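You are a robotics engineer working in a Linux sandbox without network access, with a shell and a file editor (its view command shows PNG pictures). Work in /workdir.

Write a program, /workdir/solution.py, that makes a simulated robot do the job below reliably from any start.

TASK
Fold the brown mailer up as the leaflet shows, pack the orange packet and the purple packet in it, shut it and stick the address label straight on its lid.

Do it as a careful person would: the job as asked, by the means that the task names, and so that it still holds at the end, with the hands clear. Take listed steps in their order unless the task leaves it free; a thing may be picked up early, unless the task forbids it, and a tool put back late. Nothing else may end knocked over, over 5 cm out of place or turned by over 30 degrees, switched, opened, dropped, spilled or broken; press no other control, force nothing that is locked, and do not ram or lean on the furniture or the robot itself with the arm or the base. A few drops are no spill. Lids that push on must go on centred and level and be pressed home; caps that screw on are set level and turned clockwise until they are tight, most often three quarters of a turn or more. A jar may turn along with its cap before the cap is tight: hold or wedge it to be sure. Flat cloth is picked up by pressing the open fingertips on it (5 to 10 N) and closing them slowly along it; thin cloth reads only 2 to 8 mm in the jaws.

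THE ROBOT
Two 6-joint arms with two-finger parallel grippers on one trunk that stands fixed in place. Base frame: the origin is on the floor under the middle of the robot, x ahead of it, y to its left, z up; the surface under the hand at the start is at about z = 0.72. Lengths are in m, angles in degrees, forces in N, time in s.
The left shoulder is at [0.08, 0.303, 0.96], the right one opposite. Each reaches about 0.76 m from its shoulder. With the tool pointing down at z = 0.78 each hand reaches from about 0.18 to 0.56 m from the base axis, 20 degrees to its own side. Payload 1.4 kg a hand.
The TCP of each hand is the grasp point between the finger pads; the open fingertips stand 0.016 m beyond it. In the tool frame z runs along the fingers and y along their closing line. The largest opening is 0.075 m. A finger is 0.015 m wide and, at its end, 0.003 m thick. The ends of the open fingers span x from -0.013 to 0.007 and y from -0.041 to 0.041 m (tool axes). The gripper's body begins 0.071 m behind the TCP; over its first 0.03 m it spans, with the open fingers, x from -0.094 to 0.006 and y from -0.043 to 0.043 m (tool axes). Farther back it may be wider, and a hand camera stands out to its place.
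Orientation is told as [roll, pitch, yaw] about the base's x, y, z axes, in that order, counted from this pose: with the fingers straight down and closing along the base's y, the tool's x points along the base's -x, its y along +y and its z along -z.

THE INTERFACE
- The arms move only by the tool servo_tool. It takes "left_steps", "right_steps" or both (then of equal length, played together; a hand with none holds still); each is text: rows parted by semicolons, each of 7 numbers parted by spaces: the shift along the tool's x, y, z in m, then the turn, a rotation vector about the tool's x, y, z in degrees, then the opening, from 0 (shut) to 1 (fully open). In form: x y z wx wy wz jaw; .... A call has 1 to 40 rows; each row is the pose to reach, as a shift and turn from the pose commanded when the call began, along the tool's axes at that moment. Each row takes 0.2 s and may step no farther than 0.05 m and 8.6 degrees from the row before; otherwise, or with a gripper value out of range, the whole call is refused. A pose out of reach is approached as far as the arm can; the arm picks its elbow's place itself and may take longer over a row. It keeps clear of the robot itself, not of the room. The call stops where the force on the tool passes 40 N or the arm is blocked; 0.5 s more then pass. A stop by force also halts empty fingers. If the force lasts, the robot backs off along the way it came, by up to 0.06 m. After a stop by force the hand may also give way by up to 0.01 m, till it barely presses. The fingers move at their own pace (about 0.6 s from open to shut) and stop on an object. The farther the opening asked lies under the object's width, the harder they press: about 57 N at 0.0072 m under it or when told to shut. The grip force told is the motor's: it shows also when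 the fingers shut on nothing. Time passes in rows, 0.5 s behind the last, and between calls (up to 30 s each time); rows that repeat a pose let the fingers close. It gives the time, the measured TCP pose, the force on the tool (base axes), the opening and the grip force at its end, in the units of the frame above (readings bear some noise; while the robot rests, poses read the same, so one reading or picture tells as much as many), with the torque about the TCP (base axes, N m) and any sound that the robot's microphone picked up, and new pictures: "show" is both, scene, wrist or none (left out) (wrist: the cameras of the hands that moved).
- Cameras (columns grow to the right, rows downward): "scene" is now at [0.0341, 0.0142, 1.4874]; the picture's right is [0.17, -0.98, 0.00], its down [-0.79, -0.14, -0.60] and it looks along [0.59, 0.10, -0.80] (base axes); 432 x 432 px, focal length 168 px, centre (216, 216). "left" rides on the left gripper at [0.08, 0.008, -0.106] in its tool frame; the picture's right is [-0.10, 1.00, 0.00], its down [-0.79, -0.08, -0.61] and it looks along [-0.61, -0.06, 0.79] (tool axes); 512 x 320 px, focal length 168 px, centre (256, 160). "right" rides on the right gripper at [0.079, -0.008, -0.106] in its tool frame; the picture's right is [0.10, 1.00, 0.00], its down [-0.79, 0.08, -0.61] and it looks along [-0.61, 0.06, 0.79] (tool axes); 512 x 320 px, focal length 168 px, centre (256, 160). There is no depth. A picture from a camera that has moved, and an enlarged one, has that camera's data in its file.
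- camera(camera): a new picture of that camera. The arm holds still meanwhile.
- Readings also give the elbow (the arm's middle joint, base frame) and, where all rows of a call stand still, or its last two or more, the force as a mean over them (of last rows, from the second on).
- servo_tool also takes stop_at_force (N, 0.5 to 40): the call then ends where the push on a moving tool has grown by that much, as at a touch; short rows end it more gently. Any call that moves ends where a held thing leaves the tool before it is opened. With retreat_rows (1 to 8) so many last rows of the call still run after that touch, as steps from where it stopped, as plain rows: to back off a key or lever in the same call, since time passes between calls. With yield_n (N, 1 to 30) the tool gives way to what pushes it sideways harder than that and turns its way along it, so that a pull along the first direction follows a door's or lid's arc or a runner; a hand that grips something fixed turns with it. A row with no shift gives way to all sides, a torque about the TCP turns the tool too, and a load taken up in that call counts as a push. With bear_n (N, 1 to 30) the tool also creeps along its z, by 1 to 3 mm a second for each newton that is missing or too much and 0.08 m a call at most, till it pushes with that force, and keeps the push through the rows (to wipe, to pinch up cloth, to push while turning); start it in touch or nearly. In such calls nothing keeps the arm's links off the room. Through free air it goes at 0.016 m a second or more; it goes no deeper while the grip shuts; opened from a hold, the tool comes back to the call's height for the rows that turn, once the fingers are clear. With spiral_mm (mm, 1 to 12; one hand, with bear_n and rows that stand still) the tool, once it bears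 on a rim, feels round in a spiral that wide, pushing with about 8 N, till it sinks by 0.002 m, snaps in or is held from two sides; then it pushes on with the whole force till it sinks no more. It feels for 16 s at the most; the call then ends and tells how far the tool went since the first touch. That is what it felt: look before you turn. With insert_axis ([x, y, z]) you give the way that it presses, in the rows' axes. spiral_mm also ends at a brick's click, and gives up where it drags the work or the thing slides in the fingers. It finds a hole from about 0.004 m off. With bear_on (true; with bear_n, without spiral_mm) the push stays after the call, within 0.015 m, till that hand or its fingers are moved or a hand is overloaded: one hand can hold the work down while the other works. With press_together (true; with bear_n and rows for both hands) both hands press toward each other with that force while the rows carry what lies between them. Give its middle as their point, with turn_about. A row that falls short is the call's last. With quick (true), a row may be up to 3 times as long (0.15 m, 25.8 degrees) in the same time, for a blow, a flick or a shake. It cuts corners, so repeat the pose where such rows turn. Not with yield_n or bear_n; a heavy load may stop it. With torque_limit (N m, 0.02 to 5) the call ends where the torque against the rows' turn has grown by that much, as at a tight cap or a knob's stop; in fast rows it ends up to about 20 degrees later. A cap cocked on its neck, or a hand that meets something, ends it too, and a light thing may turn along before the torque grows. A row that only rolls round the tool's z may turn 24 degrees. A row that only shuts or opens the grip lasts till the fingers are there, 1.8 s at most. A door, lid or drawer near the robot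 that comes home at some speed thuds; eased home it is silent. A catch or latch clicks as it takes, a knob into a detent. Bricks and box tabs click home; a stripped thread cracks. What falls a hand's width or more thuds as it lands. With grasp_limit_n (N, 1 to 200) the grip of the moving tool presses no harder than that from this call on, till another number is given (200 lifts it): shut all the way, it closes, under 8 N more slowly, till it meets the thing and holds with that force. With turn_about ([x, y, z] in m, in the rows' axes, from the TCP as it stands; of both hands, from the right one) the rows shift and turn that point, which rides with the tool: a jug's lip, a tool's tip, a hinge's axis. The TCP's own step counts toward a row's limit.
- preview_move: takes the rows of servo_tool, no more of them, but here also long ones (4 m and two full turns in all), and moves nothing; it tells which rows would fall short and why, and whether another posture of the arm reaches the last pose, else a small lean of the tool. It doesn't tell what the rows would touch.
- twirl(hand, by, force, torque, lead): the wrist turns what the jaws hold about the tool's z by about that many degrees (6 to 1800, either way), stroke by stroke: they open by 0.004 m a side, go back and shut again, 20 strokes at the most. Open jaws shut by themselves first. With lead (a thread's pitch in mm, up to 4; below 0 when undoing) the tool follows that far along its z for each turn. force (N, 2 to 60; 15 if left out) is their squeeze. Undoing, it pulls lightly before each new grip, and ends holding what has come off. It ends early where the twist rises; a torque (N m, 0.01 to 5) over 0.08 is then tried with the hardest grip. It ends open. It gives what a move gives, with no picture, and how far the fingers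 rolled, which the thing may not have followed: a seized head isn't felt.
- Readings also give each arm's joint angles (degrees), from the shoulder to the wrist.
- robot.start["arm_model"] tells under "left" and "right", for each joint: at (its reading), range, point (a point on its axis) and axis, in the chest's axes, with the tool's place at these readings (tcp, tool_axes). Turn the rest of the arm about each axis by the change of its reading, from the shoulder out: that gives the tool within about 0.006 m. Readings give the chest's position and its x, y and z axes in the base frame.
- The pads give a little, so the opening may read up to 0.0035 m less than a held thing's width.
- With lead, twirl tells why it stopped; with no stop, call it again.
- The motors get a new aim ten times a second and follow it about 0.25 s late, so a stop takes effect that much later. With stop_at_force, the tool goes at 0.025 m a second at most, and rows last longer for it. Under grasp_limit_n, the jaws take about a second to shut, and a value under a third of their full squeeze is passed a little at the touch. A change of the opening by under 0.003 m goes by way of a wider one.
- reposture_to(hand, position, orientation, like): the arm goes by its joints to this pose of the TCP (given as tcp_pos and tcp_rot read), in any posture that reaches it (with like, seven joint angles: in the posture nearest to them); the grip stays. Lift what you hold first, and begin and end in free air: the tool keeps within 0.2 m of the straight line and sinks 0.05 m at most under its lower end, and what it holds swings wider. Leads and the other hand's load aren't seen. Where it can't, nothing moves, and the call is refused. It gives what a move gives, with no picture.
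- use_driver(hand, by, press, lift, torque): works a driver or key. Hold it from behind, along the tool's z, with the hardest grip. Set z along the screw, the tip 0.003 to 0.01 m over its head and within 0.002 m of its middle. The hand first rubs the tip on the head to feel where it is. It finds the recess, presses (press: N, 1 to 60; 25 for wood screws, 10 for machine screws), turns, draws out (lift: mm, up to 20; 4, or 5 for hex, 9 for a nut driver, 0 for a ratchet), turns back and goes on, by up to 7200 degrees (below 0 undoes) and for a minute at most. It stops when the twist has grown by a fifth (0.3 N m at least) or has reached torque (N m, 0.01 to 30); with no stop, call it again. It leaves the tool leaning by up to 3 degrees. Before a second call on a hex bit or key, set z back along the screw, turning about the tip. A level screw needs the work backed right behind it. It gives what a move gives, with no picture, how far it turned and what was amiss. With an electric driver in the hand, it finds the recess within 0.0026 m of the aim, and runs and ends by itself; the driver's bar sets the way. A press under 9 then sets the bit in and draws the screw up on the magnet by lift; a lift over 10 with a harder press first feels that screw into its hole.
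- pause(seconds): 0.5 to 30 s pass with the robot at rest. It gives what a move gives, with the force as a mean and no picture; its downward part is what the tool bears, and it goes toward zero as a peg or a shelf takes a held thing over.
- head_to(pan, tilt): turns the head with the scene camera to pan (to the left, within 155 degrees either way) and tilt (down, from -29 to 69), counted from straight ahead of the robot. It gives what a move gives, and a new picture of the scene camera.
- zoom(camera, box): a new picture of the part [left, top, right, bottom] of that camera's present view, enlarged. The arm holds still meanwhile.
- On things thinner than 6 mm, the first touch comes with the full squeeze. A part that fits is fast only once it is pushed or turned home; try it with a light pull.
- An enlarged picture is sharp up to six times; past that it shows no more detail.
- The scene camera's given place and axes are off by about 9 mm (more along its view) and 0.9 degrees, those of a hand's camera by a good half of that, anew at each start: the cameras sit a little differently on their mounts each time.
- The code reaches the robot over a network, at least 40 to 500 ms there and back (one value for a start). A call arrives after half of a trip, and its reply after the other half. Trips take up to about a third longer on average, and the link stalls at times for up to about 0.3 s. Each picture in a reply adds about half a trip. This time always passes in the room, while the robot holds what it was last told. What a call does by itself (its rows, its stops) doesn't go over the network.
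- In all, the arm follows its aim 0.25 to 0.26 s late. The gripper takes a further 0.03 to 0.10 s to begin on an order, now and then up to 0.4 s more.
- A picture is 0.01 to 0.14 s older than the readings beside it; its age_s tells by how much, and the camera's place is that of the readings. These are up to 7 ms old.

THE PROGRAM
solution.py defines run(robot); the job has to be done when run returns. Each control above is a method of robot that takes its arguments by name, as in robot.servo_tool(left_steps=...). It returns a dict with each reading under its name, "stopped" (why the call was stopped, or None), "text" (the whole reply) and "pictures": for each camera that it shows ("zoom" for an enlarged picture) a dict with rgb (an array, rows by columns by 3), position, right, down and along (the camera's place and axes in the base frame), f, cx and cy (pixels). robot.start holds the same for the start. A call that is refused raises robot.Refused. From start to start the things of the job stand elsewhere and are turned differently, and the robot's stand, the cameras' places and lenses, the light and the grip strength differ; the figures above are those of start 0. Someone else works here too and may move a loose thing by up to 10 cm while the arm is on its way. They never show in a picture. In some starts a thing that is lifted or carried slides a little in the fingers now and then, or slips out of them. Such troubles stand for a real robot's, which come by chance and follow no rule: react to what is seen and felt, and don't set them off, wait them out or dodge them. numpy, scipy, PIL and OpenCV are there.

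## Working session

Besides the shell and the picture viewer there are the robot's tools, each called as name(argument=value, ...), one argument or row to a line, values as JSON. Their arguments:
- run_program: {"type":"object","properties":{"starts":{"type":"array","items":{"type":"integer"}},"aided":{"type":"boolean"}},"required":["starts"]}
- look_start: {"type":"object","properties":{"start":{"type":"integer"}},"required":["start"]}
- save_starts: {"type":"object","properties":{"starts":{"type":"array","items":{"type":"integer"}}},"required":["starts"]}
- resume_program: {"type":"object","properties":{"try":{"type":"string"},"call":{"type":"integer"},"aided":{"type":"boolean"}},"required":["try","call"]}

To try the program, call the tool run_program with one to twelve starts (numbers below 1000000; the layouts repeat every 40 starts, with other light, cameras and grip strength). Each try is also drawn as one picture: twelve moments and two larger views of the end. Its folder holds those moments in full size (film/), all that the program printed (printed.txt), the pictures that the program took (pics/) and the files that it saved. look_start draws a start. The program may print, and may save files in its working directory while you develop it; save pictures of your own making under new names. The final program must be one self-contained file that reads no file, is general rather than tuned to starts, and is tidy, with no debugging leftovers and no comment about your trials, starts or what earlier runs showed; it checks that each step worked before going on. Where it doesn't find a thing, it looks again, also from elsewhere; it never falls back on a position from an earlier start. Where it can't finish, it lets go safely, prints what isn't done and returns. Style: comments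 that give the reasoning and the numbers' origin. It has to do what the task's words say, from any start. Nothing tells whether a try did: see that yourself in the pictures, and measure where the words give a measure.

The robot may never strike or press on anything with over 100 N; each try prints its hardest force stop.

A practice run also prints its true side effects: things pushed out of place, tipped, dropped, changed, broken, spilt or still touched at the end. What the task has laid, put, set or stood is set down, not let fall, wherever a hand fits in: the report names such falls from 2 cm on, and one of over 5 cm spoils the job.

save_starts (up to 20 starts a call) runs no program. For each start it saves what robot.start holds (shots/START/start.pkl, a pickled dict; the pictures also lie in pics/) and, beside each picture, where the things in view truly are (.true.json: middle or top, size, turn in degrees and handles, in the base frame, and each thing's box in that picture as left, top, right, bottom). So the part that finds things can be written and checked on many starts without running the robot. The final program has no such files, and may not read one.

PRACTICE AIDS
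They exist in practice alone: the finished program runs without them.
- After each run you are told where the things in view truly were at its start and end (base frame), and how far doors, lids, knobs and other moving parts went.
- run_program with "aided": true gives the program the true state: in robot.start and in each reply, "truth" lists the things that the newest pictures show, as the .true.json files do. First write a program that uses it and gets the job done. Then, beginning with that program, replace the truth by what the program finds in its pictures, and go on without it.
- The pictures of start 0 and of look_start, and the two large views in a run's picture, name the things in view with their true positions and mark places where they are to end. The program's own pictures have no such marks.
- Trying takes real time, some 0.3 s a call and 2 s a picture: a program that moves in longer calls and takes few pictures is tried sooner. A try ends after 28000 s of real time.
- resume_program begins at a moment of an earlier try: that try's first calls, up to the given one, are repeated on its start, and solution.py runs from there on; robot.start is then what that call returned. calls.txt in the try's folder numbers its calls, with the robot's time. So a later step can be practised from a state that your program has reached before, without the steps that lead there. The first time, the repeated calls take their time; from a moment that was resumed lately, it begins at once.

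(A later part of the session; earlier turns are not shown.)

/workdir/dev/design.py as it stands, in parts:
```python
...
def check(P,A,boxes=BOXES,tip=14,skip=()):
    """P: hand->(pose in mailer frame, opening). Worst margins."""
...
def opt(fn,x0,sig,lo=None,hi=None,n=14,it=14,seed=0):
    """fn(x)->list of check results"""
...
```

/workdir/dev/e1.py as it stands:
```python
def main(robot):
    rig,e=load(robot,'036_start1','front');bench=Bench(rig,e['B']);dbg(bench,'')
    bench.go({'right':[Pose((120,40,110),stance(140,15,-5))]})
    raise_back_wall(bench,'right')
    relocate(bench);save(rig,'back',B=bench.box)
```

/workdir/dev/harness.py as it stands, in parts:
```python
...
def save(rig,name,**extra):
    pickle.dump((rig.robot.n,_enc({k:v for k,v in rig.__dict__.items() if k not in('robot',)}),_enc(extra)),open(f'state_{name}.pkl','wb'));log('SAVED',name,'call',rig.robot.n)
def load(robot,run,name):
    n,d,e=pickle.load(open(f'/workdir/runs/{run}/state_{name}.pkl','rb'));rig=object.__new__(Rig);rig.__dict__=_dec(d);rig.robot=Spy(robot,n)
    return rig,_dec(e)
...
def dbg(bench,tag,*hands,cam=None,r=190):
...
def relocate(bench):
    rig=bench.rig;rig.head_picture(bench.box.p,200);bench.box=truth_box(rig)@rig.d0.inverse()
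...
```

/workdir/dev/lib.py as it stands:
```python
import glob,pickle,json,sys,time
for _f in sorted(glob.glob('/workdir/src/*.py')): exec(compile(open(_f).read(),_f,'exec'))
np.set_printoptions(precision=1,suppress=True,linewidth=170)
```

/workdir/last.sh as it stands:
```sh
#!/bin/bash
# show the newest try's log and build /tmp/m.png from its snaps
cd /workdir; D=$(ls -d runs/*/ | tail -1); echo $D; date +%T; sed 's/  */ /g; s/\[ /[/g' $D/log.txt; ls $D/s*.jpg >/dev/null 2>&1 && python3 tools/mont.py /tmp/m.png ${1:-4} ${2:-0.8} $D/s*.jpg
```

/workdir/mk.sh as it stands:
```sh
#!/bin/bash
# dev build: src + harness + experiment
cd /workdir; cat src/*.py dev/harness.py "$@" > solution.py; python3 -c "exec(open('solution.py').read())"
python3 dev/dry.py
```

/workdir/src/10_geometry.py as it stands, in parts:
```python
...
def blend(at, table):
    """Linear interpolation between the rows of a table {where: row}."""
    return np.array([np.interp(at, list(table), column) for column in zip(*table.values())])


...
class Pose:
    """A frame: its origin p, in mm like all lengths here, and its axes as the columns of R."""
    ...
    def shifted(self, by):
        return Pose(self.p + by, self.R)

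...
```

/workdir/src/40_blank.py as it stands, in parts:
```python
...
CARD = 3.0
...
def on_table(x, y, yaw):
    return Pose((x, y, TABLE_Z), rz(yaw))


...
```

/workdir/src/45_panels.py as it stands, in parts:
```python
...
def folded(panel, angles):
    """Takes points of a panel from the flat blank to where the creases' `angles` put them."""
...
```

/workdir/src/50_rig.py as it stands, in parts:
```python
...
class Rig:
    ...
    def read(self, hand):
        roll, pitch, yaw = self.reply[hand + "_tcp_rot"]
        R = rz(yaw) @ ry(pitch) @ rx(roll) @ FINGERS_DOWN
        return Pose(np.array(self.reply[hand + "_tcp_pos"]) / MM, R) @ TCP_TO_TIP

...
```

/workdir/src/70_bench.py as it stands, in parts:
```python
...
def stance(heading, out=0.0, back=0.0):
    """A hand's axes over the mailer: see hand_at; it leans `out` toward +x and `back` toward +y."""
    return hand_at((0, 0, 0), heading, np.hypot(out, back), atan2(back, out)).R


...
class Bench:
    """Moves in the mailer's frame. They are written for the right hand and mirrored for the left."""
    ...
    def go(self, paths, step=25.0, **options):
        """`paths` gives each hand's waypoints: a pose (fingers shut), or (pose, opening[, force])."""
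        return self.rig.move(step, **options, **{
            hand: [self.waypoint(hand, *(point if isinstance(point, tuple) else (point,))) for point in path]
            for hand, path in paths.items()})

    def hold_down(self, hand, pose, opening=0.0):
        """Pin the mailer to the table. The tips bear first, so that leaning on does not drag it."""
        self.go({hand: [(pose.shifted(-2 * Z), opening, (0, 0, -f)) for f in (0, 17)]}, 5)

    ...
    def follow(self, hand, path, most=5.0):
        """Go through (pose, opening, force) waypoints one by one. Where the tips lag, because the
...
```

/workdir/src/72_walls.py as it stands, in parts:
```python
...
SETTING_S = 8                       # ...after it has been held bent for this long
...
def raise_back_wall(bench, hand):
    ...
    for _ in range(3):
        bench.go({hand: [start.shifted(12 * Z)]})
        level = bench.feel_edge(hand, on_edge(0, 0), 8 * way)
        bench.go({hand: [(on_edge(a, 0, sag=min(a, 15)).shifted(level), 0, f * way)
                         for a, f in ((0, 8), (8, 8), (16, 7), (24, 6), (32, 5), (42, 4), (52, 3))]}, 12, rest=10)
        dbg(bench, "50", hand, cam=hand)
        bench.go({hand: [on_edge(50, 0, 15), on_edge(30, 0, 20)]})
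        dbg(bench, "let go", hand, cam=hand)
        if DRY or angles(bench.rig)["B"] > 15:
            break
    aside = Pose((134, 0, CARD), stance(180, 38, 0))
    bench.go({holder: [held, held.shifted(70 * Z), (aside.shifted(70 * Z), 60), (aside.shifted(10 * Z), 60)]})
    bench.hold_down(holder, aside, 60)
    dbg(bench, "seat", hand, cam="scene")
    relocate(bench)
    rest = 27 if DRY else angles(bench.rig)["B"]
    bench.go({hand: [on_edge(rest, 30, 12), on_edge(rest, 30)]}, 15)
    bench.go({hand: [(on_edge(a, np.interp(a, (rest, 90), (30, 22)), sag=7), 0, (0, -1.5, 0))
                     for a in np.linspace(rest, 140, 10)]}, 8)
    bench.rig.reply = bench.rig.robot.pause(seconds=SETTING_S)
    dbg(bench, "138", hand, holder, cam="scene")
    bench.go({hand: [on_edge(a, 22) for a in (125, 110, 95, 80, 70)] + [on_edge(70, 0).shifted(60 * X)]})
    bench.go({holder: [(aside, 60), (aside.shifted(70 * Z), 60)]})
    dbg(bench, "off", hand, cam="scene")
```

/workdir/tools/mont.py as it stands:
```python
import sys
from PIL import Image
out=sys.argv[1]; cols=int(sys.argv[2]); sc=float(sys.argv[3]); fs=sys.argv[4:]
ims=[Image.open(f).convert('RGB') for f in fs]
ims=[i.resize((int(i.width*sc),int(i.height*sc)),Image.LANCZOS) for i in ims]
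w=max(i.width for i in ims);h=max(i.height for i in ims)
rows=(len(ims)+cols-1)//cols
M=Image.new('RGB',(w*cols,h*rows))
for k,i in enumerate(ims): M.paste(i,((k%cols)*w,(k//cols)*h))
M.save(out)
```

```bash
cd /workdir && cat src/30_vision.py src/60_calibrate.py dev/dry.py dev/design.py dev/handmodel.py dev/base0.py dev/drag_test.py
```

```text
# ---------------------------------------------------------------- pictures

class Picture:
    """A picture with its pinhole camera; `pose` may be replaced by a calibrated one."""

    def __init__(self, data):
        self.rgb = np.asarray(data["rgb"], np.float32)
        axes = np.column_stack([data["right"], data["down"], data["along"]])
        self.pose = Pose(np.array(data["position"]) / MM, Rotation.from_matrix(axes).as_matrix())
        self.f = data["f"]
        self.centre = np.array([data["cx"], data["cy"]]) - 0.5
        self.smooth = gaussian_filter(self.rgb, (0.7, 0.7, 0))
        red, green, _ = np.moveaxis(self.smooth, -1, 0)
        # Card is redder and the mat greener than grey, however bright the light is.
        self.redness = (red - green) / (red + green + 10)

    def project(self, points, pose=None):
        seen = (pose or self.pose).inverse() @ points
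        return seen[..., :2] / np.maximum(seen[..., 2:], 1) * self.f + self.centre

    def rays(self, pixels):
        flat = (np.asarray(pixels, float) - self.centre) / self.f
        return np.concatenate([flat, np.ones_like(flat[..., :1])], -1) @ self.pose.R.T

    def on_level(self, pixels, z):
        rays = self.rays(pixels)
        return self.pose.p + rays * (z - self.pose.p[2]) / rays[..., 2:]

    def holds(self, pixels, margin=3):
        size = np.array(self.rgb.shape[1::-1])
        return ((pixels >= margin) & (pixels < size - 1 - margin)).all(-1)

    def from_above(self, image, frame, xs, ys, z=0):
        """`image` resampled on a grid in a plane of `frame`; rows follow ys, columns xs."""
        gx, gy = np.meshgrid(xs, ys)
        pixels = self.project(frame @ np.stack([gx, gy, np.full(gx.shape, z)], -1))
        return cv2.remap(image, pixels.astype(np.float32), None, cv2.INTER_LINEAR)


def sample(image, pixels):
    if image.ndim == 3:
        return np.stack([sample(image[..., c], pixels) for c in range(image.shape[2])], -1)
    return map_coordinates(image, [pixels[..., 1], pixels[..., 0]], order=1, mode="nearest")


def points_along(lines, spacing, inset=0.0):
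    """Points on polylines, kept `inset` from each corner, and the lines' directions there."""
    points, directions = [], []
    for line in lines:
        for a, b in zip(np.array(line, float), np.array(line[1:], float)):
            length = np.linalg.norm(b - a)
            if length > 2 * inset:
                for s in np.linspace(inset, length - inset, max(2, int(length / spacing))):
                    points.append(a + (b - a) * s / length)
                    directions.append((b - a) / length)
    return np.array(points), np.array(directions)


def edge_in_picture(picture, points, directions, pose=None):
    """Pixels of points on edges, and the unit normals of those edges in the picture."""
    pixels = picture.project(points, pose)
    along = unit(picture.project(points + 0.1 * directions, pose) - pixels + 1e-12)
    return pixels, np.stack([-along[..., 1], along[..., 0]], -1)


# Outline of one open finger as its hand's camera sees it, in the fingertips' frame.
FINGER_OUTLINE = np.array([(3.2, 50.2, -33.3), (4.2, 46.1, -25.9), (4.8, 40.9, 1.2), (6, 37.5, -1),
                           (-6, 38.1, 1.5), (-32.5, 39.4, -23)])


def camera_shift_from_fingers(pictures, mount):
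    """How far a hand's camera sits from its given mount, by where it sees the open fingers."""
    points, directions = points_along([FINGER_OUTLINE, FINGER_OUTLINE * (1, -1, 1)], 1.0, 0.3)
    _, normals = edge_in_picture(pictures[0], points, directions, mount)
    best = np.zeros(3)
    for step, count in ((1.5, 12), (0.5, 4), (0.15, 4)):
        ticks = np.arange(-count, count + 1) * step
        shifts = best + np.stack(np.meshgrid(ticks, ticks, ticks[::2]), -1).reshape(-1, 3) @ mount.R.T
        pixels = pictures[0].project(points - shifts[:, None], mount).astype(np.float32)
        across = (normals * max(step, 1)).astype(np.float32)
        score = 0
        for picture in pictures:
            one, other = (cv2.remap(picture.smooth, pixels + s * across, None, cv2.INTER_LINEAR)
                          for s in (1, -1))
            score = score + np.sqrt(np.linalg.norm(one - other, axis=-1)).mean(1)
        best = shifts[score.argmax()]
    return best


# ------------------------------------------------------------- calibration

def calibration_views(hand, blank):
    """Poses over the blank that differ enough in roll and lean to tell the joints' errors apart."""
    toward = blank @ (0, 50, 0) - arm_base(hand)
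    ahead = atan2(toward[1], toward[0])
    reach = min(np.hypot(*toward[:2]) - 20, 410)
    spot = arm_base(hand) * (1, 1, 0) + (reach * cos(ahead), reach * sin(ahead), TABLE_Z + 110)
    return [hand_at(spot, ahead + SIDE[hand] * roll, lean, ahead + SIDE[hand] * side)
            for roll, lean, side in ((50, 0, 0), (0, 25, 180), (-55, 0, 0), (-10, 25, -110), (20, 25, 110))]


def calibrate(rig, blank):
    """Find the joints' and hand cameras' errors, with the flat blank as the target."""
    views, shifts = [], {}
    for hand, arm in rig.arms.items():
        pictures, guess = [], blank
        for pose in calibration_views(hand, blank):
            rig.move(40, rest=1, **{hand: (pose, FULL_OPENING)})
            picture = rig.hand_picture(hand)
            pictures.append(picture)
            seen, fitting = camera_from_edges(picture, guess.inverse() @ picture.pose)
            if fitting > 150:
                guess = picture.pose @ seen.inverse()
                views.append((hand, inverse(hand, rig.read(hand)), seen))
        shifts[hand] = camera_shift_from_fingers(pictures, arm.mount)
        rig.park(hand)

    def unpack(v):
        arms = {hand: (part[:6], Pose(rig.arms[hand].mount.p + part[6:9], turn(part[9:]) @ rig.arms[hand].mount.R))
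                for hand, part in zip(HANDS, v[3:].reshape(2, 12))}
        return on_table(*(v[:3] + (*blank.p[:2], blank.yaw))), arms

    def misses(v):
        target, arms = unpack(v)
        out = []
        for hand, q, seen in views:
            miss = (target @ seen).inverse() @ forward(hand, q + arms[hand][0]) @ arms[hand][1]
            out += [miss.p, turn_vector(miss.R) / 0.25]
        for hand, part in zip(HANDS, v[3:].reshape(2, 12)):
            # The fingers fix where the tips lie in the camera's frame, best across its view.
            tips = arms[hand][1].inverse().p - rig.arms[hand].mount.shifted(shifts[hand]).inverse().p
            out += [part[:6] / 1.5, part[9:] / 0.4, tips / (0.3, 0.3, 1.0)]
        return np.concatenate(out)

    fit = least_squares(misses, np.zeros(27), loss="soft_l1", f_scale=2)
    blank, arms = unpack(fit.x)
    for hand, arm in rig.arms.items():
        arm.offsets, arm.mount = arms[hand]
    log("calib", len(views), np.sqrt(np.mean(fit.fun ** 2)), fit.x, shifts)
    return blank


# ideal dry run of solution.py: reports hand-hand gaps, joint room, keep-out
import os,sys;os.chdir('/tmp')
exec(compile(open('/workdir/solution.py').read(),'/workdir/solution.py','exec'));exec(open('/workdir/dev/handmodel.py').read())
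def where(): return [f'{f.name}:{f.line[:70]}' for f in traceback.extract_stack() if f.filename.endswith('solution.py') and f.name not in('move','go','send')][-1]
def _dsend(s,rows,o):
    w={}
    for i in range(len(next(iter(rows.values())))):
        for h,p in rows.items(): s.arms[h].command=s.arms[h].as_read(p[i][0]);s.arms[h].opening=p[i][1]
        parts={h:arm_parts(h,s.aim(h),round(s.arms[h].opening)) for h in HANDS};g=gap(*parts.values())
        if g[0]<12: w['hands']=min(w.get('hands',(99,)),(round(g[0]),*g[1:],i))
        for h in rows:
            q=inverse(h,rows[h][i][0]);m=np.minimum(q-JOINT_LOW,JOINT_HIGH-q);a=np.vstack(list(parts[h].values()))
            if m.min()<5: w[h]=min(w.get(h,(99,)),(round(m.min()),'joint',int(m.argmin()),i))
            b=np.linalg.norm(np.maximum(0,np.c_[a[:,0]-166,abs(a[:,2]-802)-53]),axis=1).min()
            if b<8: w['bar']=(h,i)
            if min(parts[h][k][:,2].min() for k in parts[h] if k!='finger')<725: w['table']=(h,i)
    if w: print(w,where())
Rig.send=_dsend;Rig.read=lambda s,h:s.arms[h].command;Rig.width=lambda s,h:s.arms[h].opening
pushing=lambda h,t,f:t;dbg=snap=say=log=save=keep=relocate=lambda *a,**k:None
_fe=Bench.feel_edge;Bench.feel_edge=lambda *a,**k:0*_fe(*a,**k)
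class FR:
    start={};Refused=Exception
    def __getattr__(s,k): return lambda **kw:{}
DRY=True
try: main(FR());print('dry done')
except Exception as e: print('dry stop',repr(e),traceback.extract_tb(e.__traceback__)[-1].line)
exec(open('/workdir/dev/lib.py').read());exec(open('/workdir/dev/handmodel.py').read())
def _r(x0,x1,y0,y1): return [(x0,y0),(x1,y0),(x1,y1),(x0,y1)]
EAR=[(80,55.7),(127.8,59),(127.8,90),(102,103.7),(80,105.2)]
POLY={'floor':_r(-83,83,-52.5,52.5),'front':_r(-80,80,-107.2,-52.5),'back':_r(-80,80,52.5,107.2),'lid':_r(-72,72,107.2,209.2),
 'tuck':[(-67,209.2),(67,209.2),(67,236),(61,251),(45,257.7),(-45,257.7),(-61,251),(-67,236)],'back ear':EAR,'front ear':[(x,-y) for x,y in EAR],
 'wing':[(72,110),(85,114),(98,124),(111,138),(117.5,153),(117.5,186),(72,202.5)],'outer':_r(83.2,138.2,-54,54),'top':_r(138.2,145.1,-50,50),'inner':[(145.1,-50),(197.7,-47),(200.7,-37),(200.7,37),(197.7,47),(145.1,50)]}
SDF={}
for k,P in POLY.items():
    m=np.ones((1400,1400),'u1');cv2.fillPoly(m,[np.rint(np.array(P)*2+700).astype('i4')],0);SDF[k]=cv2.distanceTransform(m,cv2.DIST_L2,5)/2
MID=('floor','front','back','lid','tuck')
def split(A):
    """keys may be prefixed 'L ' or 'R '"""
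    return {s:{**{k:v for k,v in A.items() if k[1]!=' '},**{k[2:]:v for k,v in A.items() if k[:2]==s+' '}} for s in 'LR'}
def card_gap(pts,A,skip=()):
    out=(999,'');S=split(A)
    for k in POLY:
        for s in('R' if k in MID else 'LR'):
            n=k if k in MID else s+' '+k
            if n in skip or k in skip: continue
            q=folded(k,S[s]).inverse()@(pts*((-1,1,1) if s=='L' else 1));ij=np.clip(np.rint(q[:,:2]*2+700).astype(int),0,1399)
            out=min(out,(np.hypot(SDF[k][ij[:,1],ij[:,0]],q[:,2]-1.5).min()-1.5,n))
    return out
BOXES=[on_table(x,y,-90) for x,y in((380,0),(335,50),(335,-50),(415,60),(415,-60))]
def check(P,A,boxes=BOXES,tip=14,skip=()):
    """P: hand->(pose in mailer frame, opening). Worst margins."""
    r={}
    def upd(k,v):
        v=v if isinstance(v,tuple) else (v,)
        r[k]=min(r.get(k,(999,)),v)
    for i,B in enumerate(boxes):
        parts={h:arm_parts(h,B@T,op) for h,(T,op) in P.items()}
        for h,(T,op) in P.items():
            q=inverse(h,B@T);m=np.minimum(q-JOINT_LOW,JOINT_HIGH-q);upd('q'+h[0],(m.min(),int(m.argmin()),i))
            a=np.vstack(list(parts[h].values()));upd('bar',np.linalg.norm(np.maximum(0,np.c_[a[:,0]-166,abs(a[:,2]-802)-53]),axis=1).min())
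            if i==0:
                a=B.inverse()@a;a=a[(T.inverse()@a)[:,2]<-tip];upd('card'+h[0],card_gap(a,A,skip));upd('table',a[:,2].min())
        if len(P)==2 and i in(0,1): upd('hands',gap(*parts.values()))
    return r
def show(tag,r): print(tag,' '.join(f"{k}={v[0]:.0f}{'/'+','.join(map(str,v[1:])) if len(v)>1 else ''}" for k,v in r.items()))
def draw(P,A,tag='',B=BOXES[0],views=((0,90),(0,0),(90,0))):
    ims=[];S=split(A)
    for az,el in views:
        V=(rz(az)@rx(90-el)).T;im=np.full((330,400,3),255,'u1');f=lambda p:np.rint((p-(0,20,110 if el<80 else 0))@V.T[:,:2]*(.9,-.9)+(200,190)).astype('i4')
        for k in POLY:
            for s in('R' if k in MID else 'LR'):
                cv2.polylines(im,[f((folded(k,S[s])@np.c_[POLY[k],np.full(len(POLY[k]),1.5)])*((-1,1,1) if s=='L' else 1))],True,(0,90,160),1)
        for h,(T,op) in P.items():
            for k,a in arm_parts(h,B@T,op).items():
                u=f(B.inverse()@a);u=u[(u>=0).all(1)&(u<(400,330)).all(1)];im[u[:,1],u[:,0]]=(255,0,0) if h=='left' else(0,0,220)
        cv2.putText(im,tag,(3,14),0,.5,(0,0,0),1);ims.append(im)
    return np.hstack(ims)
def worst(rs,W=dict(hands=.7,bar=1,table=3)):
    v=np.array([x[0]*W.get(k,1) for r in rs for k,x in r.items()]);return -3*np.log(np.exp(-np.clip(v,-200,200)/3).sum())
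def opt(fn,x0,sig,lo=None,hi=None,n=14,it=14,seed=0):
    """fn(x)->list of check results"""
    g=np.random.default_rng(seed);m=np.array(x0,float);s=np.array(sig,float);best=(worst(fn(m)),m)
    for _ in range(it):
        c=m+s*g.standard_normal((n,len(m)));c=np.clip(c,lo,hi) if lo is not None else c
        v=np.array([worst(fn(x)) for x in c]);o=np.argsort(-v)
        if v[o[0]]>best[0]: best=(v[o[0]],c[o[0]])
        e=np.vstack([c[o[:n//4]],best[1]]);s=.6*s+.4*np.sqrt(((e-m)**2).mean(0));m=e.mean(0)
    print('best',round(best[0],1),best[1].round());[show('  ',r) for r in fn(best[1])];return best[1]
def H(p,hd,lx,ly): return hand_at(p,hd,np.hypot(lx,ly),atan2(ly,lx))
# offline: point clouds of the hand for clearance checks
from scipy.spatial import cKDTree
def _box(lo,hi,s=11):
    g=np.stack(np.meshgrid(*[np.linspace(a,b,max(2,int((b-a)/s)+1)) for a,b in zip(lo,hi)]),-1).reshape(-1,3)
    return g[((g==lo)|(g==hi)).any(1)]
def _cyl(a,b,r):
    a=np.array(a,float);b=np.array(b,float);d=unit(b-a);u=unit(np.cross(d,(.3,.5,.81)));v=np.cross(d,u)
    return np.array([a+(b-a)*t+r*(u*cos(k)+v*sin(k)) for t in np.linspace(0,1,int(np.linalg.norm(b-a)/16)+2) for k in range(0,360,30)]+[a,b])
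import functools
@functools.cache
def finger_pts(op):
    P=[]
    for z in np.linspace(0,-80,21):
        x1=np.interp(-z,[0,80],[6,8]);x0=np.interp(-z,[0,42,66,80],[-6,-50,-92,-92]);y0=op/2-z*.05;y1=op/2+np.interp(-z,[0,26,60,80],[3.3,8.6,25,30])
        for x in np.linspace(x0,x1,int((x1-x0)/12)+2):
            for y in(y0,y1,-y0,-y1):P.append((x,y,z))
    return np.array(P)
BODY=np.vstack([_box((-94,-43,-100),(6,43,-83)),_cyl((-44,0,-100),(-44,0,-205),30),_box((-94,-15,-122),(-70,15,-100))])
CAM=np.vstack([_box((74,-18,-148),(102,18,-120)),_cyl((-14,0,-137),(80,0,-137),5)])
def arm_parts(h,T,op=0):
    q=inverse(h,T);b=arm_base(h);R=rz(q[0]);e=b+R@(20*X+ry(q[1])@(0,0,264));Rf=R@ry(q[1]+q[2]);w=e+Rf@(245,0,60);Rw=R@ry(q[1]+q[2]+q[3])
    return dict(finger=T@finger_pts(op),body=T@BODY,cam=T@CAM,fore=_cyl(e+Rf@(40,0,55),w,32),w4=Pose(w,Rw)@_cyl((0,-35,0),(0,35,0),30),w5=Pose(w,Rw)@_cyl((74,0,30),(74,0,88),30))
def gap(A,B):
    a,b=np.vstack(list(A.values())),np.vstack(list(B.values()));d,j=cKDTree(a).query(b,distance_upper_bound=70);i=d.argmin()
    if not np.isfinite(d[i]): return (70,)
    nm=lambda P,i:list(P)[np.searchsorted(np.cumsum([len(v) for v in P.values()]),i,'right')]
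    return d[i],nm(A,j[i]),nm(B,i)
import numpy as np, cv2, json, pickle, time
from scipy.spatial.transform import Rotation as Rot
np.set_printoptions(precision=4,suppress=True,linewidth=170)
DOWN=np.diag([-1.,1,-1])
def rv(v): return Rot.from_rotvec(np.radians(v)).as_matrix()
def rpy(a): return Rot.from_euler('xyz',a,degrees=True).as_matrix()@DOWN
def logd(R): return np.degrees(Rot.from_matrix(R).as_rotvec())
LOG=[]
class Rig:
    def __init__(s,robot):
        s.robot=robot;s.r=robot.start
        s.cmd={h:s.read(h) for h in('left','right')}
        s.jaw={h:1. for h in s.cmd}
    def read(s,h): return np.array(s.r[h+'_tcp_pos']),rpy(s.r[h+'_tcp_rot'])
    def go(s,h,p,R,jaw=None,step=.03,hold=1,**kw):
        p0,R0=s.cmd[h];p=np.array(p,float)
        if jaw is not None: s.jaw[h]=jaw
        d=R0.T@(p-p0);w=logd(R0.T@R)
        n=int(max(np.linalg.norm(d)/step,np.linalg.norm(w)/8))+1
        rows=[np.r_[d*t,w*t,s.jaw[h]] for t in list(np.arange(1,n+1)/n)+[1]*hold]
        t0=time.time()
        s.r=s.robot.servo_tool(**{h+'_steps':';'.join(' '.join('%.5f'%v for v in r) for r in rows)},**kw)
        s.cmd[h]=(p,R)
        pm,Rm=s.read(h)
        print(h,'t',s.r['time_s'],'cmd',p,'err',(pm-p)*1000,logd(Rm@R.T).round(1),'F',s.r[h+'_wrist_force'],s.r[h+'_joint angles'],s.r['stopped'],'rt %.1f'%(time.time()-t0))
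        LOG.append((h,p,R,s.r))
        return s.r
def main(robot):
    rig,e=load(robot,'006_start1','cal');bench=Bench(rig,e['B']);dbg(bench,'')
    def reaching(hand,p):
        d=p-arm_base(hand);a=atan2(d[1],d[0])
        return hand_at(p,a+0,np.interp(np.hypot(*d[:2]),(380,560),(0,40)),a+180)
    def drag(goal,spots,f):
        start=bench.box
        def at(h,s,z): return reaching(h,start.toward(goal,s)@(*spots[h],z))
        rig.move(**{h:[(at(h,0,z),0) for z in (40,10)] for h in spots})
        rig.move(5,**{h:[at(h,0,0),pushing(h,at(h,0,-2),(0,0,-f))] for h in spots})
        p0={h:rig.tip(h).p for h in spots}
        rig.move(10,rest=1,**{h:[pushing(h,at(h,s,-2),(f+3)*.7*unit(at(h,s+.01,0).p-at(h,s,0).p)-f*Z) for s in np.linspace(0,1,6)] for h in spots})
        dbg(bench,'dragged',*spots);p1={h:rig.tip(h).p for h in spots}
        rig.move(10,**{h:[rig.tip(h),rig.tip(h).shifted(30*Z)] for h in spots})
        relocate(bench)
        if DRY: bench.box=goal
        d=goal.inverse()@bench.box
        log('miss',d.p,d.yaw,'slip',[bench.box.inverse()@p1[h]-start.inverse()@p0[h] for h in spots])
    two={'left':(-150,0),'right':(150,0)}
    drag(on_table(390,-20,-125),two,1)
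    drag(on_table(400,-20,-90),two,4)
    drag(on_table(360,40,-90),{'left':(-40,0)},1)
    drag(on_table(400,-20,-90),{'right':(150,0)},1)
    drag(on_table(360,0,-90),two,1)
    rig.park('right','left');dbg(bench,'')
    save(rig,'placed',B=bench.box)
```

```bash
cd /workdir && sed -i 's/rest = 27 if DRY else angles(bench.rig)\["B"\]/rest = 27 if DRY else LASTA["B"]/; s/if DRY or angles(bench.rig)\["B"\] > 15/if DRY or LASTA["B"] > 15/' src/72_walls.py && ./mk.sh dev/e1.py
```

```text
dry done
```

resume_program(
  try="036_start1",
  call=77,
  aided=true,
)

```text
start 1: the program ran to its end; ended at 221 s after 30 calls; force stops 0; side effects: none; picture: runs/044_start1/film.png
truly, at the start (base frame, m): brown mailer middle [0.414, -0.024, 0.721], turned -91.0 degrees; orange packet middle [0.505, 0.259, 0.728], turned 54.0 degrees; brown mailer inside top [0.418, -0.024, 0.723], turned -91.0 degrees; purple packet middle [0.601, 0.2, 0.728], turned 85.0 degrees; address label middle [0.459, -0.368, 0.795], turned -84.0 degrees; brown mailer right front ear middle [0.333, -0.125, 0.721], turned to -0.0 degrees (shut 90.0, open 0.0); pin cap middle [0.38, 0.535, 0.738], turned -47.0 degrees; brown mailer right wall top middle [0.412, -0.166, 0.721], turned to 0.0 degrees (shut 90.0, open 0.0); brown mailer right outer wall middle [0.412, -0.135, 0.721], turned to -0.0 degrees (shut 90.0, open 0.0); brown mailer right inner wall middle [0.411, -0.196, 0.721], turned to 0.0 degrees (shut 90.0, open 0.0); brown mailer front wall middle [0.334, -0.023, 0.721], turned to 0.0 degrees (shut 90.0, open 0.0); wooden hub middle [0.39, 0.615, 0.746], turned -118.0 degrees; axle cap middle [0.445, 0.534, 0.742], turned 81.0 degrees; brown mailer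 right back ear middle [0.491, -0.128, 0.721], turned to 0.0 degrees (shut 90.0, open 0.0); bobbin cradle middle [0.465, 0.58, 0.73], turned -90.0 degrees; brown mailer back wall middle [0.494, -0.025, 0.721], turned to -0.0 degrees (shut 90.0, open 0.0)
truly, at the end (base frame, m): brown mailer middle [0.364, -0.01, 0.722], turned -81.0 degrees; brown mailer inside top [0.368, -0.01, 0.723], turned -81.0 degrees; purple packet middle [0.601, 0.2, 0.728], turned 85.0 degrees; address label middle [0.459, -0.368, 0.795], turned -84.0 degrees; brown mailer left lid wing middle [0.423, 0.092, 0.826], turned to -12.3 degrees (shut 90.0, open 0.0); brown mailer left back ear middle [0.405, 0.1, 0.747], turned to -0.9 degrees (shut 90.0, open 0.0); brown mailer right lid wing middle [0.447, -0.09, 0.827], turned to 1.1 degrees (shut 90.0, open 0.0); brown mailer left wall top middle [0.341, 0.13, 0.722], turned to 0.3 degrees (shut 90.0, open 0.0); brown mailer left inner wall middle [0.337, 0.16, 0.722], turned to 0.2 degrees (shut 90.0, open 0.0); brown mailer left outer wall middle [0.346, 0.099, 0.722], turned to -0.0 degrees (shut 90.0, open 0.0); brown mailer left front ear middle [0.291, 0.082, 0.747], turned to -1.1 degrees (shut 90.0, open 0.0); brown mailer right back ear middle [0.437, -0.103, 0.747], turned to -0.8 degrees (shut 90.0, open 0.0); brown mailer lid middle [0.433, 0.001, 0.826], turned to 5.0 degrees (shut 90.0, open 0.0); brown mailer tuck flap middle [0.442, 0.002, 0.9], turned to -0.0 degrees (shut 90.0, open 0.0); brown mailer back wall middle [0.421, -0.001, 0.749], turned to 78.1 degrees (shut 90.0, open 0.0); brown mailer front wall middle [0.307, -0.019, 0.748], turned to 79.8 degrees (shut 90.0, open 0.0)
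truly, parts that move: brown mailer right front ear turns from 90 (shut) to 0 (open) degrees: -0 at the start, -1.2 to -0 on the way, -1.2 at the end; brown mailer right wall top turns from 90 (shut) to 0 (open) degrees: 0 at the start, -0.2 to 0 on the way, -0.2 at the end; brown mailer right outer wall turns from 90 (shut) to 0 (open) degrees: -0 at the start, -0 to 0.2 on the way, 0 at the end; brown mailer right inner wall turns from 90 (shut) to 0 (open) degrees: 0 at the start, 0 to 0 on the way, 0 at the end; brown mailer front wall turns from 90 (shut) to 0 (open) degrees: 0 at the start, 0 to 80.1 on the way, 79.8 at the end; brown mailer right back ear turns from 90 (shut) to 0 (open) degrees: 0 at the start, -0.8 to 0 on the way, -0.8 at the end; brown mailer back wall turns from 90 (shut) to 0 (open) degrees: -0 at the start, -0 to 134.1 on the way, 78.1 at the end; brown mailer left outer wall turns from 90 (shut) to 0 (open) degrees: 0.1 at the start, -0.2 to 0.1 on the way, -0 at the end
```

```bash
cd /workdir && ./last.sh 3 0.8
```

```text
runs/044_start1/
17:48:03
#77 t145 d[-0 -0 0] F=80 Lfe=-1 Rfe=-1
#85 t167 50 d[-0 -1 0] B=5 |r [82.9 112.8 121.7] e[0 1 0] F[-2 3 -2]
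#87 t170 let go d[-0 -1 0] Lid=1 |r [87.5 200.1 88.5] e[0 -1 2] F[2 -6 1]
#92 t183 50 d[-0 -1 0] B=56 Lid=14 Rw=4 |r [85. 124.6 123.2] e[0 8 1] F[-1 2 -2]
#94 t186 let go d[-0 -1 0] B=21 Lid=3 Rw=1 |r [86.5 201.5 88.3] e[-1 1 2] F[2 -7 1]
#97 t192 seat d[-0 -1 -1] |r [86.1 201.8 88.1] e[-1 1 1] F[1 -3 0]
#103 t214 138 d[1 -5 -2] Lid=10 Lw=-17 Rw=5 |r [88.1 -43. 75.3] e[0 5 0] F[1 2 1] |l [134.9 -5.4 -0.6] e[-21 15 16] F[4 -1 26] w59.7
#106 t220 off d[6 -15 5] B=78 Lid=5 Lw=-12 Rw=1 |r [147.6 111.4 139.4] e[1 2 0] F[0 4 -1]
SAVED back call 107
```

View /tmp/m.png

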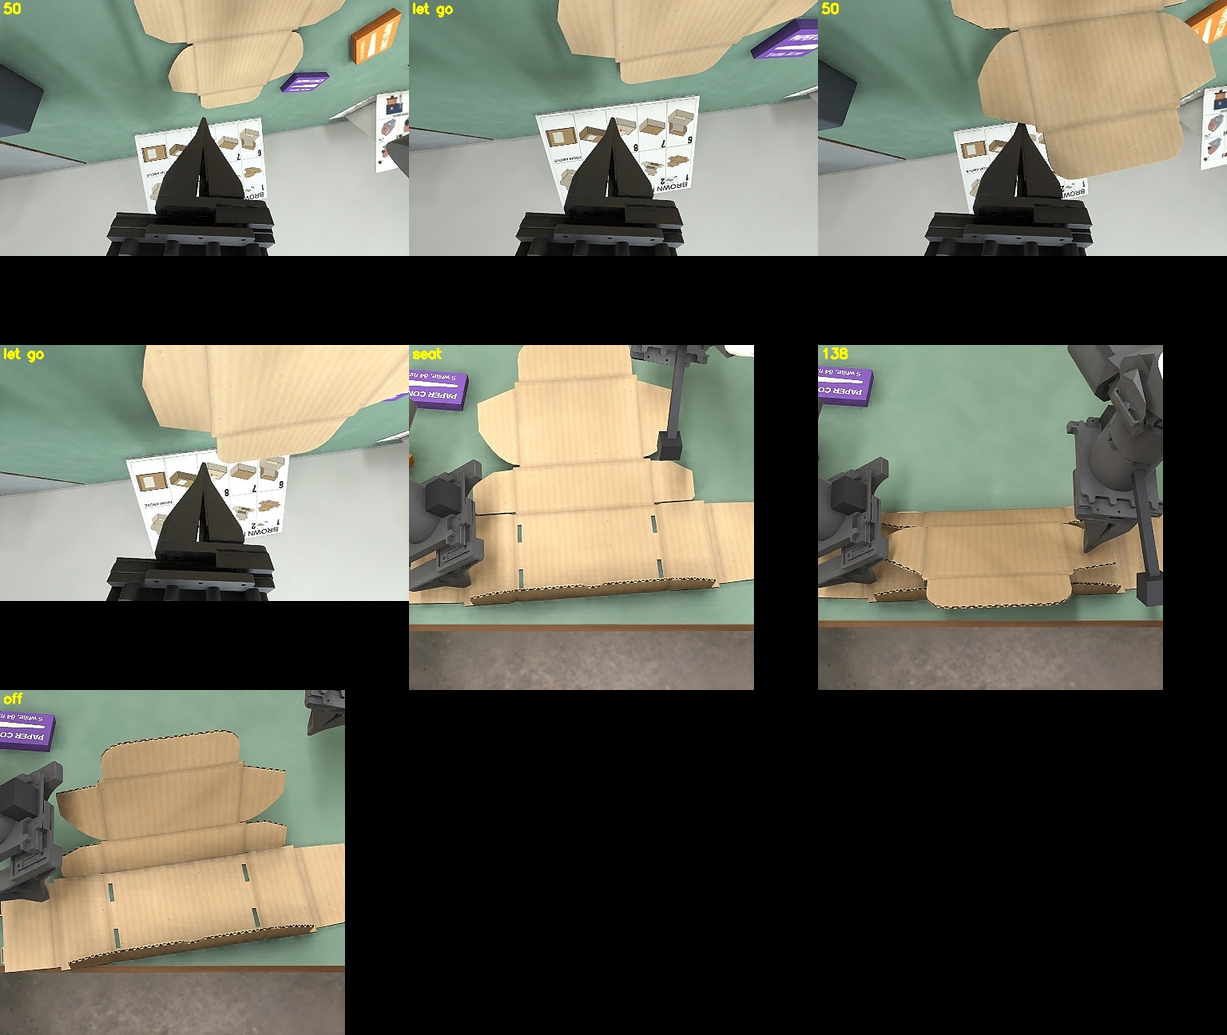

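```bash
cd /workdir
cat > /tmp/d1.py <<'E'
exec(open('/workdir/dev/design.py').read())
BX=[on_table(x,y,a) for x,y,a in((365,0,-90),(335,50,-90),(335,-50,-90),(390,50,-90),(390,-50,-90))]
def ear(which,th,st,r=36,h=14,w=85):
    s=1 if which=='back ear' else -1
    A={'front':w,'back':w,'lid':0,'R '+which:th}
    p=folded(which,{'front':w,'back':w,which:th})@(80+r,s*(52.5+h),-6)
    return Pose(p,stance(*st)),A
for which,extra,tab in(('back ear',{},{0:(90,45,10),45:(90,45,0),90:(120,45,-10),120:(160,45,-15),150:(190,40,-20)}),('front ear',{'R back ear':85},{0:(190,20,-25),45:(190,35,-15),90:(150,35,0),120:(120,25,5),150:(110,25,5)})):
  for th,st in tab.items():
    def fn(x):
        T,A=ear(which,th,x);r=check({'right':(T,0)},{**A,**extra},BX,tip=10);r['cardr']=(r['cardr'][0]*3,r['cardr'][1]);r['table']=(r['table'][0],);return [r]
    print(which,th);opt(fn,st,(15,8,8),it=7)
E
python3 /tmp/d1.py
```

```text
back ear 0
best 6.9 [96. 41. 19.]
   qr=12/3,4 bar=168 cardr=7/R back ear table=15
back ear 45
best 26.3 [136.  54.  15.]
   qr=29/3,4 bar=140 cardr=28/R back ear table=17
back ear 90
best 33.0 [ 93.  55. -12.]
   qr=34/4,4 bar=58 cardr=36/R back ear table=19
back ear 120
best 14.4 [158.  49. -21.]
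   qr=24/2,2 bar=78 cardr=15/R back ear table=7
back ear 150
best 24.3 [198.  42. -17.]
   qr=26/2,2 bar=88 cardr=26/R back ear table=20
front ear 0
best 11.9 [177.   5. -26.]
   qr=18/2,2 bar=18 cardr=13/R front ear table=22
front ear 45
best 15.5 [201.  54.  -7.]
   qr=18/5,4 bar=47 cardr=18/R front ear table=7
front ear 90
best 10.8 [199.  54.   7.]
   qr=16/5,4 bar=93 cardr=12/R front ear table=5
front ear 120
best 18.4 [126.  43. -16.]
   qr=25/2,2 bar=27 cardr=19/R wing table=21
front ear 150
best 14.7 [153.  42.   1.]
   qr=38/2,2 bar=78 cardr=15/R front ear table=21
```

```bash
cd /workdir && sed -i 's/aside = Pose((134, 0, CARD), stance(180, 38, 0))/aside = Pose((152, 0, CARD), stance(180, 42, 0))/' src/72_walls.py && cat > src/74_ears.py <<'E'
# -------------------------------------------------------------------- ears

# Stances, by the ear's angle, in which only the fingertips touch the card.
EAR_STANCES = {
    "back ear": {0: (96, 42, 17), 45: (115, 50, 8), 90: (140, 50, -12), 120: (165, 46, -20), 150: (190, 42, -18)},
    "front ear": {0: (180, 20, -24), 45: (185, 42, -10), 90: (175, 46, 0), 150: (153, 42, 3)}}


def turn_ear(bench, hand, ear):
    side = 1 if ear == "back ear" else -1

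    def on_ear(angle, force=0.0):
        panel = folded(ear, {"front": 85, "back": 85, ear: angle})
        axes = stance(*blend(angle, EAR_STANCES[ear]))
        return Pose(panel @ (116, side * 67, -5), axes), 0, force * panel.R[:, 2]

    start = on_ear(-20)[0]
    bench.go({hand: [start.shifted((50, 0, 90)), start.shifted((25, 0, 20)), start]})
    bench.go({hand: [on_ear(a, 3) for a in (0, 20, 40)]}, 8)
    dbg(bench, "40", hand, cam="scene")
    bench.go({hand: [on_ear(a, 2) for a in (60, 80, 100)]}, 8)
    dbg(bench, "100", hand, cam="scene")
    bench.go({hand: [on_ear(a, 2) for a in (120, 135)]}, 8)
    bench.follow(hand, [on_ear(150, 2)])
    bench.rig.reply = bench.rig.robot.pause(seconds=SETTING_S)
    dbg(bench, "150", hand, cam="scene")
    end = on_ear(70)[0]
    bench.go({hand: [on_ear(a) for a in (130, 110, 90, 70)] + [end.shifted((40, 0, 60))]}, 15)
    dbg(bench, "off", hand, cam="scene")


E
cat > dev/e1.py <<'E'
def main(robot):
    rig,e=load(robot,'044_start1','back');bench=Bench(rig,e['B']);dbg(bench,'')
    aside = Pose((120, 0, CARD), stance(180, 30, 0))
    bench.go({'left':[(aside.shifted(z*Z),50) for z in(70,10)]});bench.hold_down('left',aside,50);relocate(bench)
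    for ear in('back ear','front ear'): turn_ear(bench,'right',ear)
    relocate(bench);save(rig,'ears',B=bench.box)
E
./mk.sh dev/e1.py
```

```text
{'right': (-18, 'joint', 3, 6)} turn_ear:bench.go({hand: [start.shifted((50, 0, 90)), start.shifted((25, 0, 20)
dry done
```

resume_program(
  try="044_start1",
  call=107,
  aided=true,
)

```text
start 1: the program ran to its end; ended at 226 s after 4 calls; force stops 0; side effects: ord mailer left side is still touched; picture: runs/045_start1/film.png
truly, at the start (base frame, m): brown mailer middle [0.414, -0.024, 0.721], turned -91.0 degrees; orange packet middle [0.505, 0.259, 0.728], turned 54.0 degrees; brown mailer inside top [0.418, -0.024, 0.723], turned -91.0 degrees; purple packet middle [0.601, 0.2, 0.728], turned 85.0 degrees; address label middle [0.459, -0.368, 0.795], turned -84.0 degrees; brown mailer right front ear middle [0.333, -0.125, 0.721], turned to -0.0 degrees (shut 90.0, open 0.0); pin cap middle [0.38, 0.535, 0.738], turned -47.0 degrees; brown mailer right wall top middle [0.412, -0.166, 0.721], turned to 0.0 degrees (shut 90.0, open 0.0); brown mailer right outer wall middle [0.412, -0.135, 0.721], turned to -0.0 degrees (shut 90.0, open 0.0); brown mailer right inner wall middle [0.411, -0.196, 0.721], turned to 0.0 degrees (shut 90.0, open 0.0); brown mailer front wall middle [0.334, -0.023, 0.721], turned to 0.0 degrees (shut 90.0, open 0.0); wooden hub middle [0.39, 0.615, 0.746], turned -118.0 degrees; axle cap middle [0.445, 0.534, 0.742], turned 81.0 degrees; brown mailer right back ear middle [0.491, -0.128, 0.721], turned to 0.0 degrees (shut 90.0, open 0.0); bobbin cradle middle [0.465, 0.58, 0.73], turned -90.0 degrees; brown mailer back wall middle [0.494, -0.025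, 0.721], turned to -0.0 degrees (shut 90.0, open 0.0)
truly, at the end (base frame, m): brown mailer middle [0.364, -0.01, 0.721], turned -81.0 degrees; orange packet middle [0.505, 0.259, 0.728], turned 54.0 degrees; brown mailer inside top [0.368, -0.01, 0.723], turned -81.0 degrees; purple packet middle [0.601, 0.2, 0.728], turned 85.0 degrees; address label middle [0.459, -0.368, 0.795], turned -84.0 degrees; brown mailer left wall top middle [0.341, 0.13, 0.721], turned to 1.1 degrees (shut 90.0, open 0.0); brown mailer left outer wall middle [0.346, 0.099, 0.721], turned to -0.1 degrees (shut 90.0, open 0.0); brown mailer left inner wall middle [0.337, 0.16, 0.722], turned to 0.2 degrees (shut 90.0, open 0.0); brown mailer left front ear middle [0.291, 0.082, 0.747], turned to -1.1 degrees (shut 90.0, open 0.0); brown mailer left back ear middle [0.405, 0.1, 0.747], turned to -0.9 degrees (shut 90.0, open 0.0); brown mailer right lid wing middle [0.447, -0.09, 0.827], turned to 1.0 degrees (shut 90.0, open 0.0); brown mailer left lid wing middle [0.423, 0.092, 0.826], turned to -12.3 degrees (shut 90.0, open 0.0); brown mailer front wall middle [0.307, -0.019, 0.748], turned to 79.8 degrees (shut 90.0, open 0.0); brown mailer back wall middle [0.421, -0.001, 0.749], turned to 78.1 degrees (shut 90.0, open 0.0); brown mailer right back ear middle [0.438, -0.103, 0.747], turned to -0.8 degrees (shut 90.0, open 0.0); brown mailer tuck flap middle [0.442, 0.002, 0.9], turned to -0.0 degrees (shut 90.0, open 0.0)
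truly, parts that move: brown mailer right front ear turns from 90 (shut) to 0 (open) degrees: -0 at the start, -1.2 to -0 on the way, -1.2 at the end; brown mailer right wall top turns from 90 (shut) to 0 (open) degrees: 0 at the start, -0.2 to 0 on the way, -0.2 at the end; brown mailer right outer wall turns from 90 (shut) to 0 (open) degrees: -0 at the start, -0 to 0.2 on the way, 0 at the end; brown mailer right inner wall turns from 90 (shut) to 0 (open) degrees: 0 at the start, 0 to 0 on the way, 0 at the end; brown mailer front wall turns from 90 (shut) to 0 (open) degrees: 0 at the start, 0 to 80.1 on the way, 79.8 at the end; brown mailer right back ear turns from 90 (shut) to 0 (open) degrees: 0 at the start, -0.8 to 0 on the way, -0.8 at the end; brown mailer back wall turns from 90 (shut) to 0 (open) degrees: -0 at the start, -0 to 134.1 on the way, 78.1 at the end; brown mailer left outer wall turns from 90 (shut) to 0 (open) degrees: 0.1 at the start, -0.2 to 0.1 on the way, -0.1 at the end
```

```bash
cd /workdir && ./last.sh 4 0.7
```

```text
runs/045_start1/
17:51:41
#107 t220 d[-0 -0 0] B=78 Lfe=-1 Lid=5 Lw=-12 Rw=1
 ! limit right [4.5 84.4 -76.2 106. 39.6 -19.1]
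EXC Refused('row 7 steps farther than a row can; nothing moved') [('main', "for ear in('back ear','front ear'): turn_ear(bench,'right',e"), ('turn_ear', 'bench.go({hand: [start.shifted((50, 0, 90)), start.shifted(('), ('go', 'return self.rig.move(step, **options, **{'), ('move', 'stopped = self.send({hand: path[first:first + 40] for hand, ')]
```

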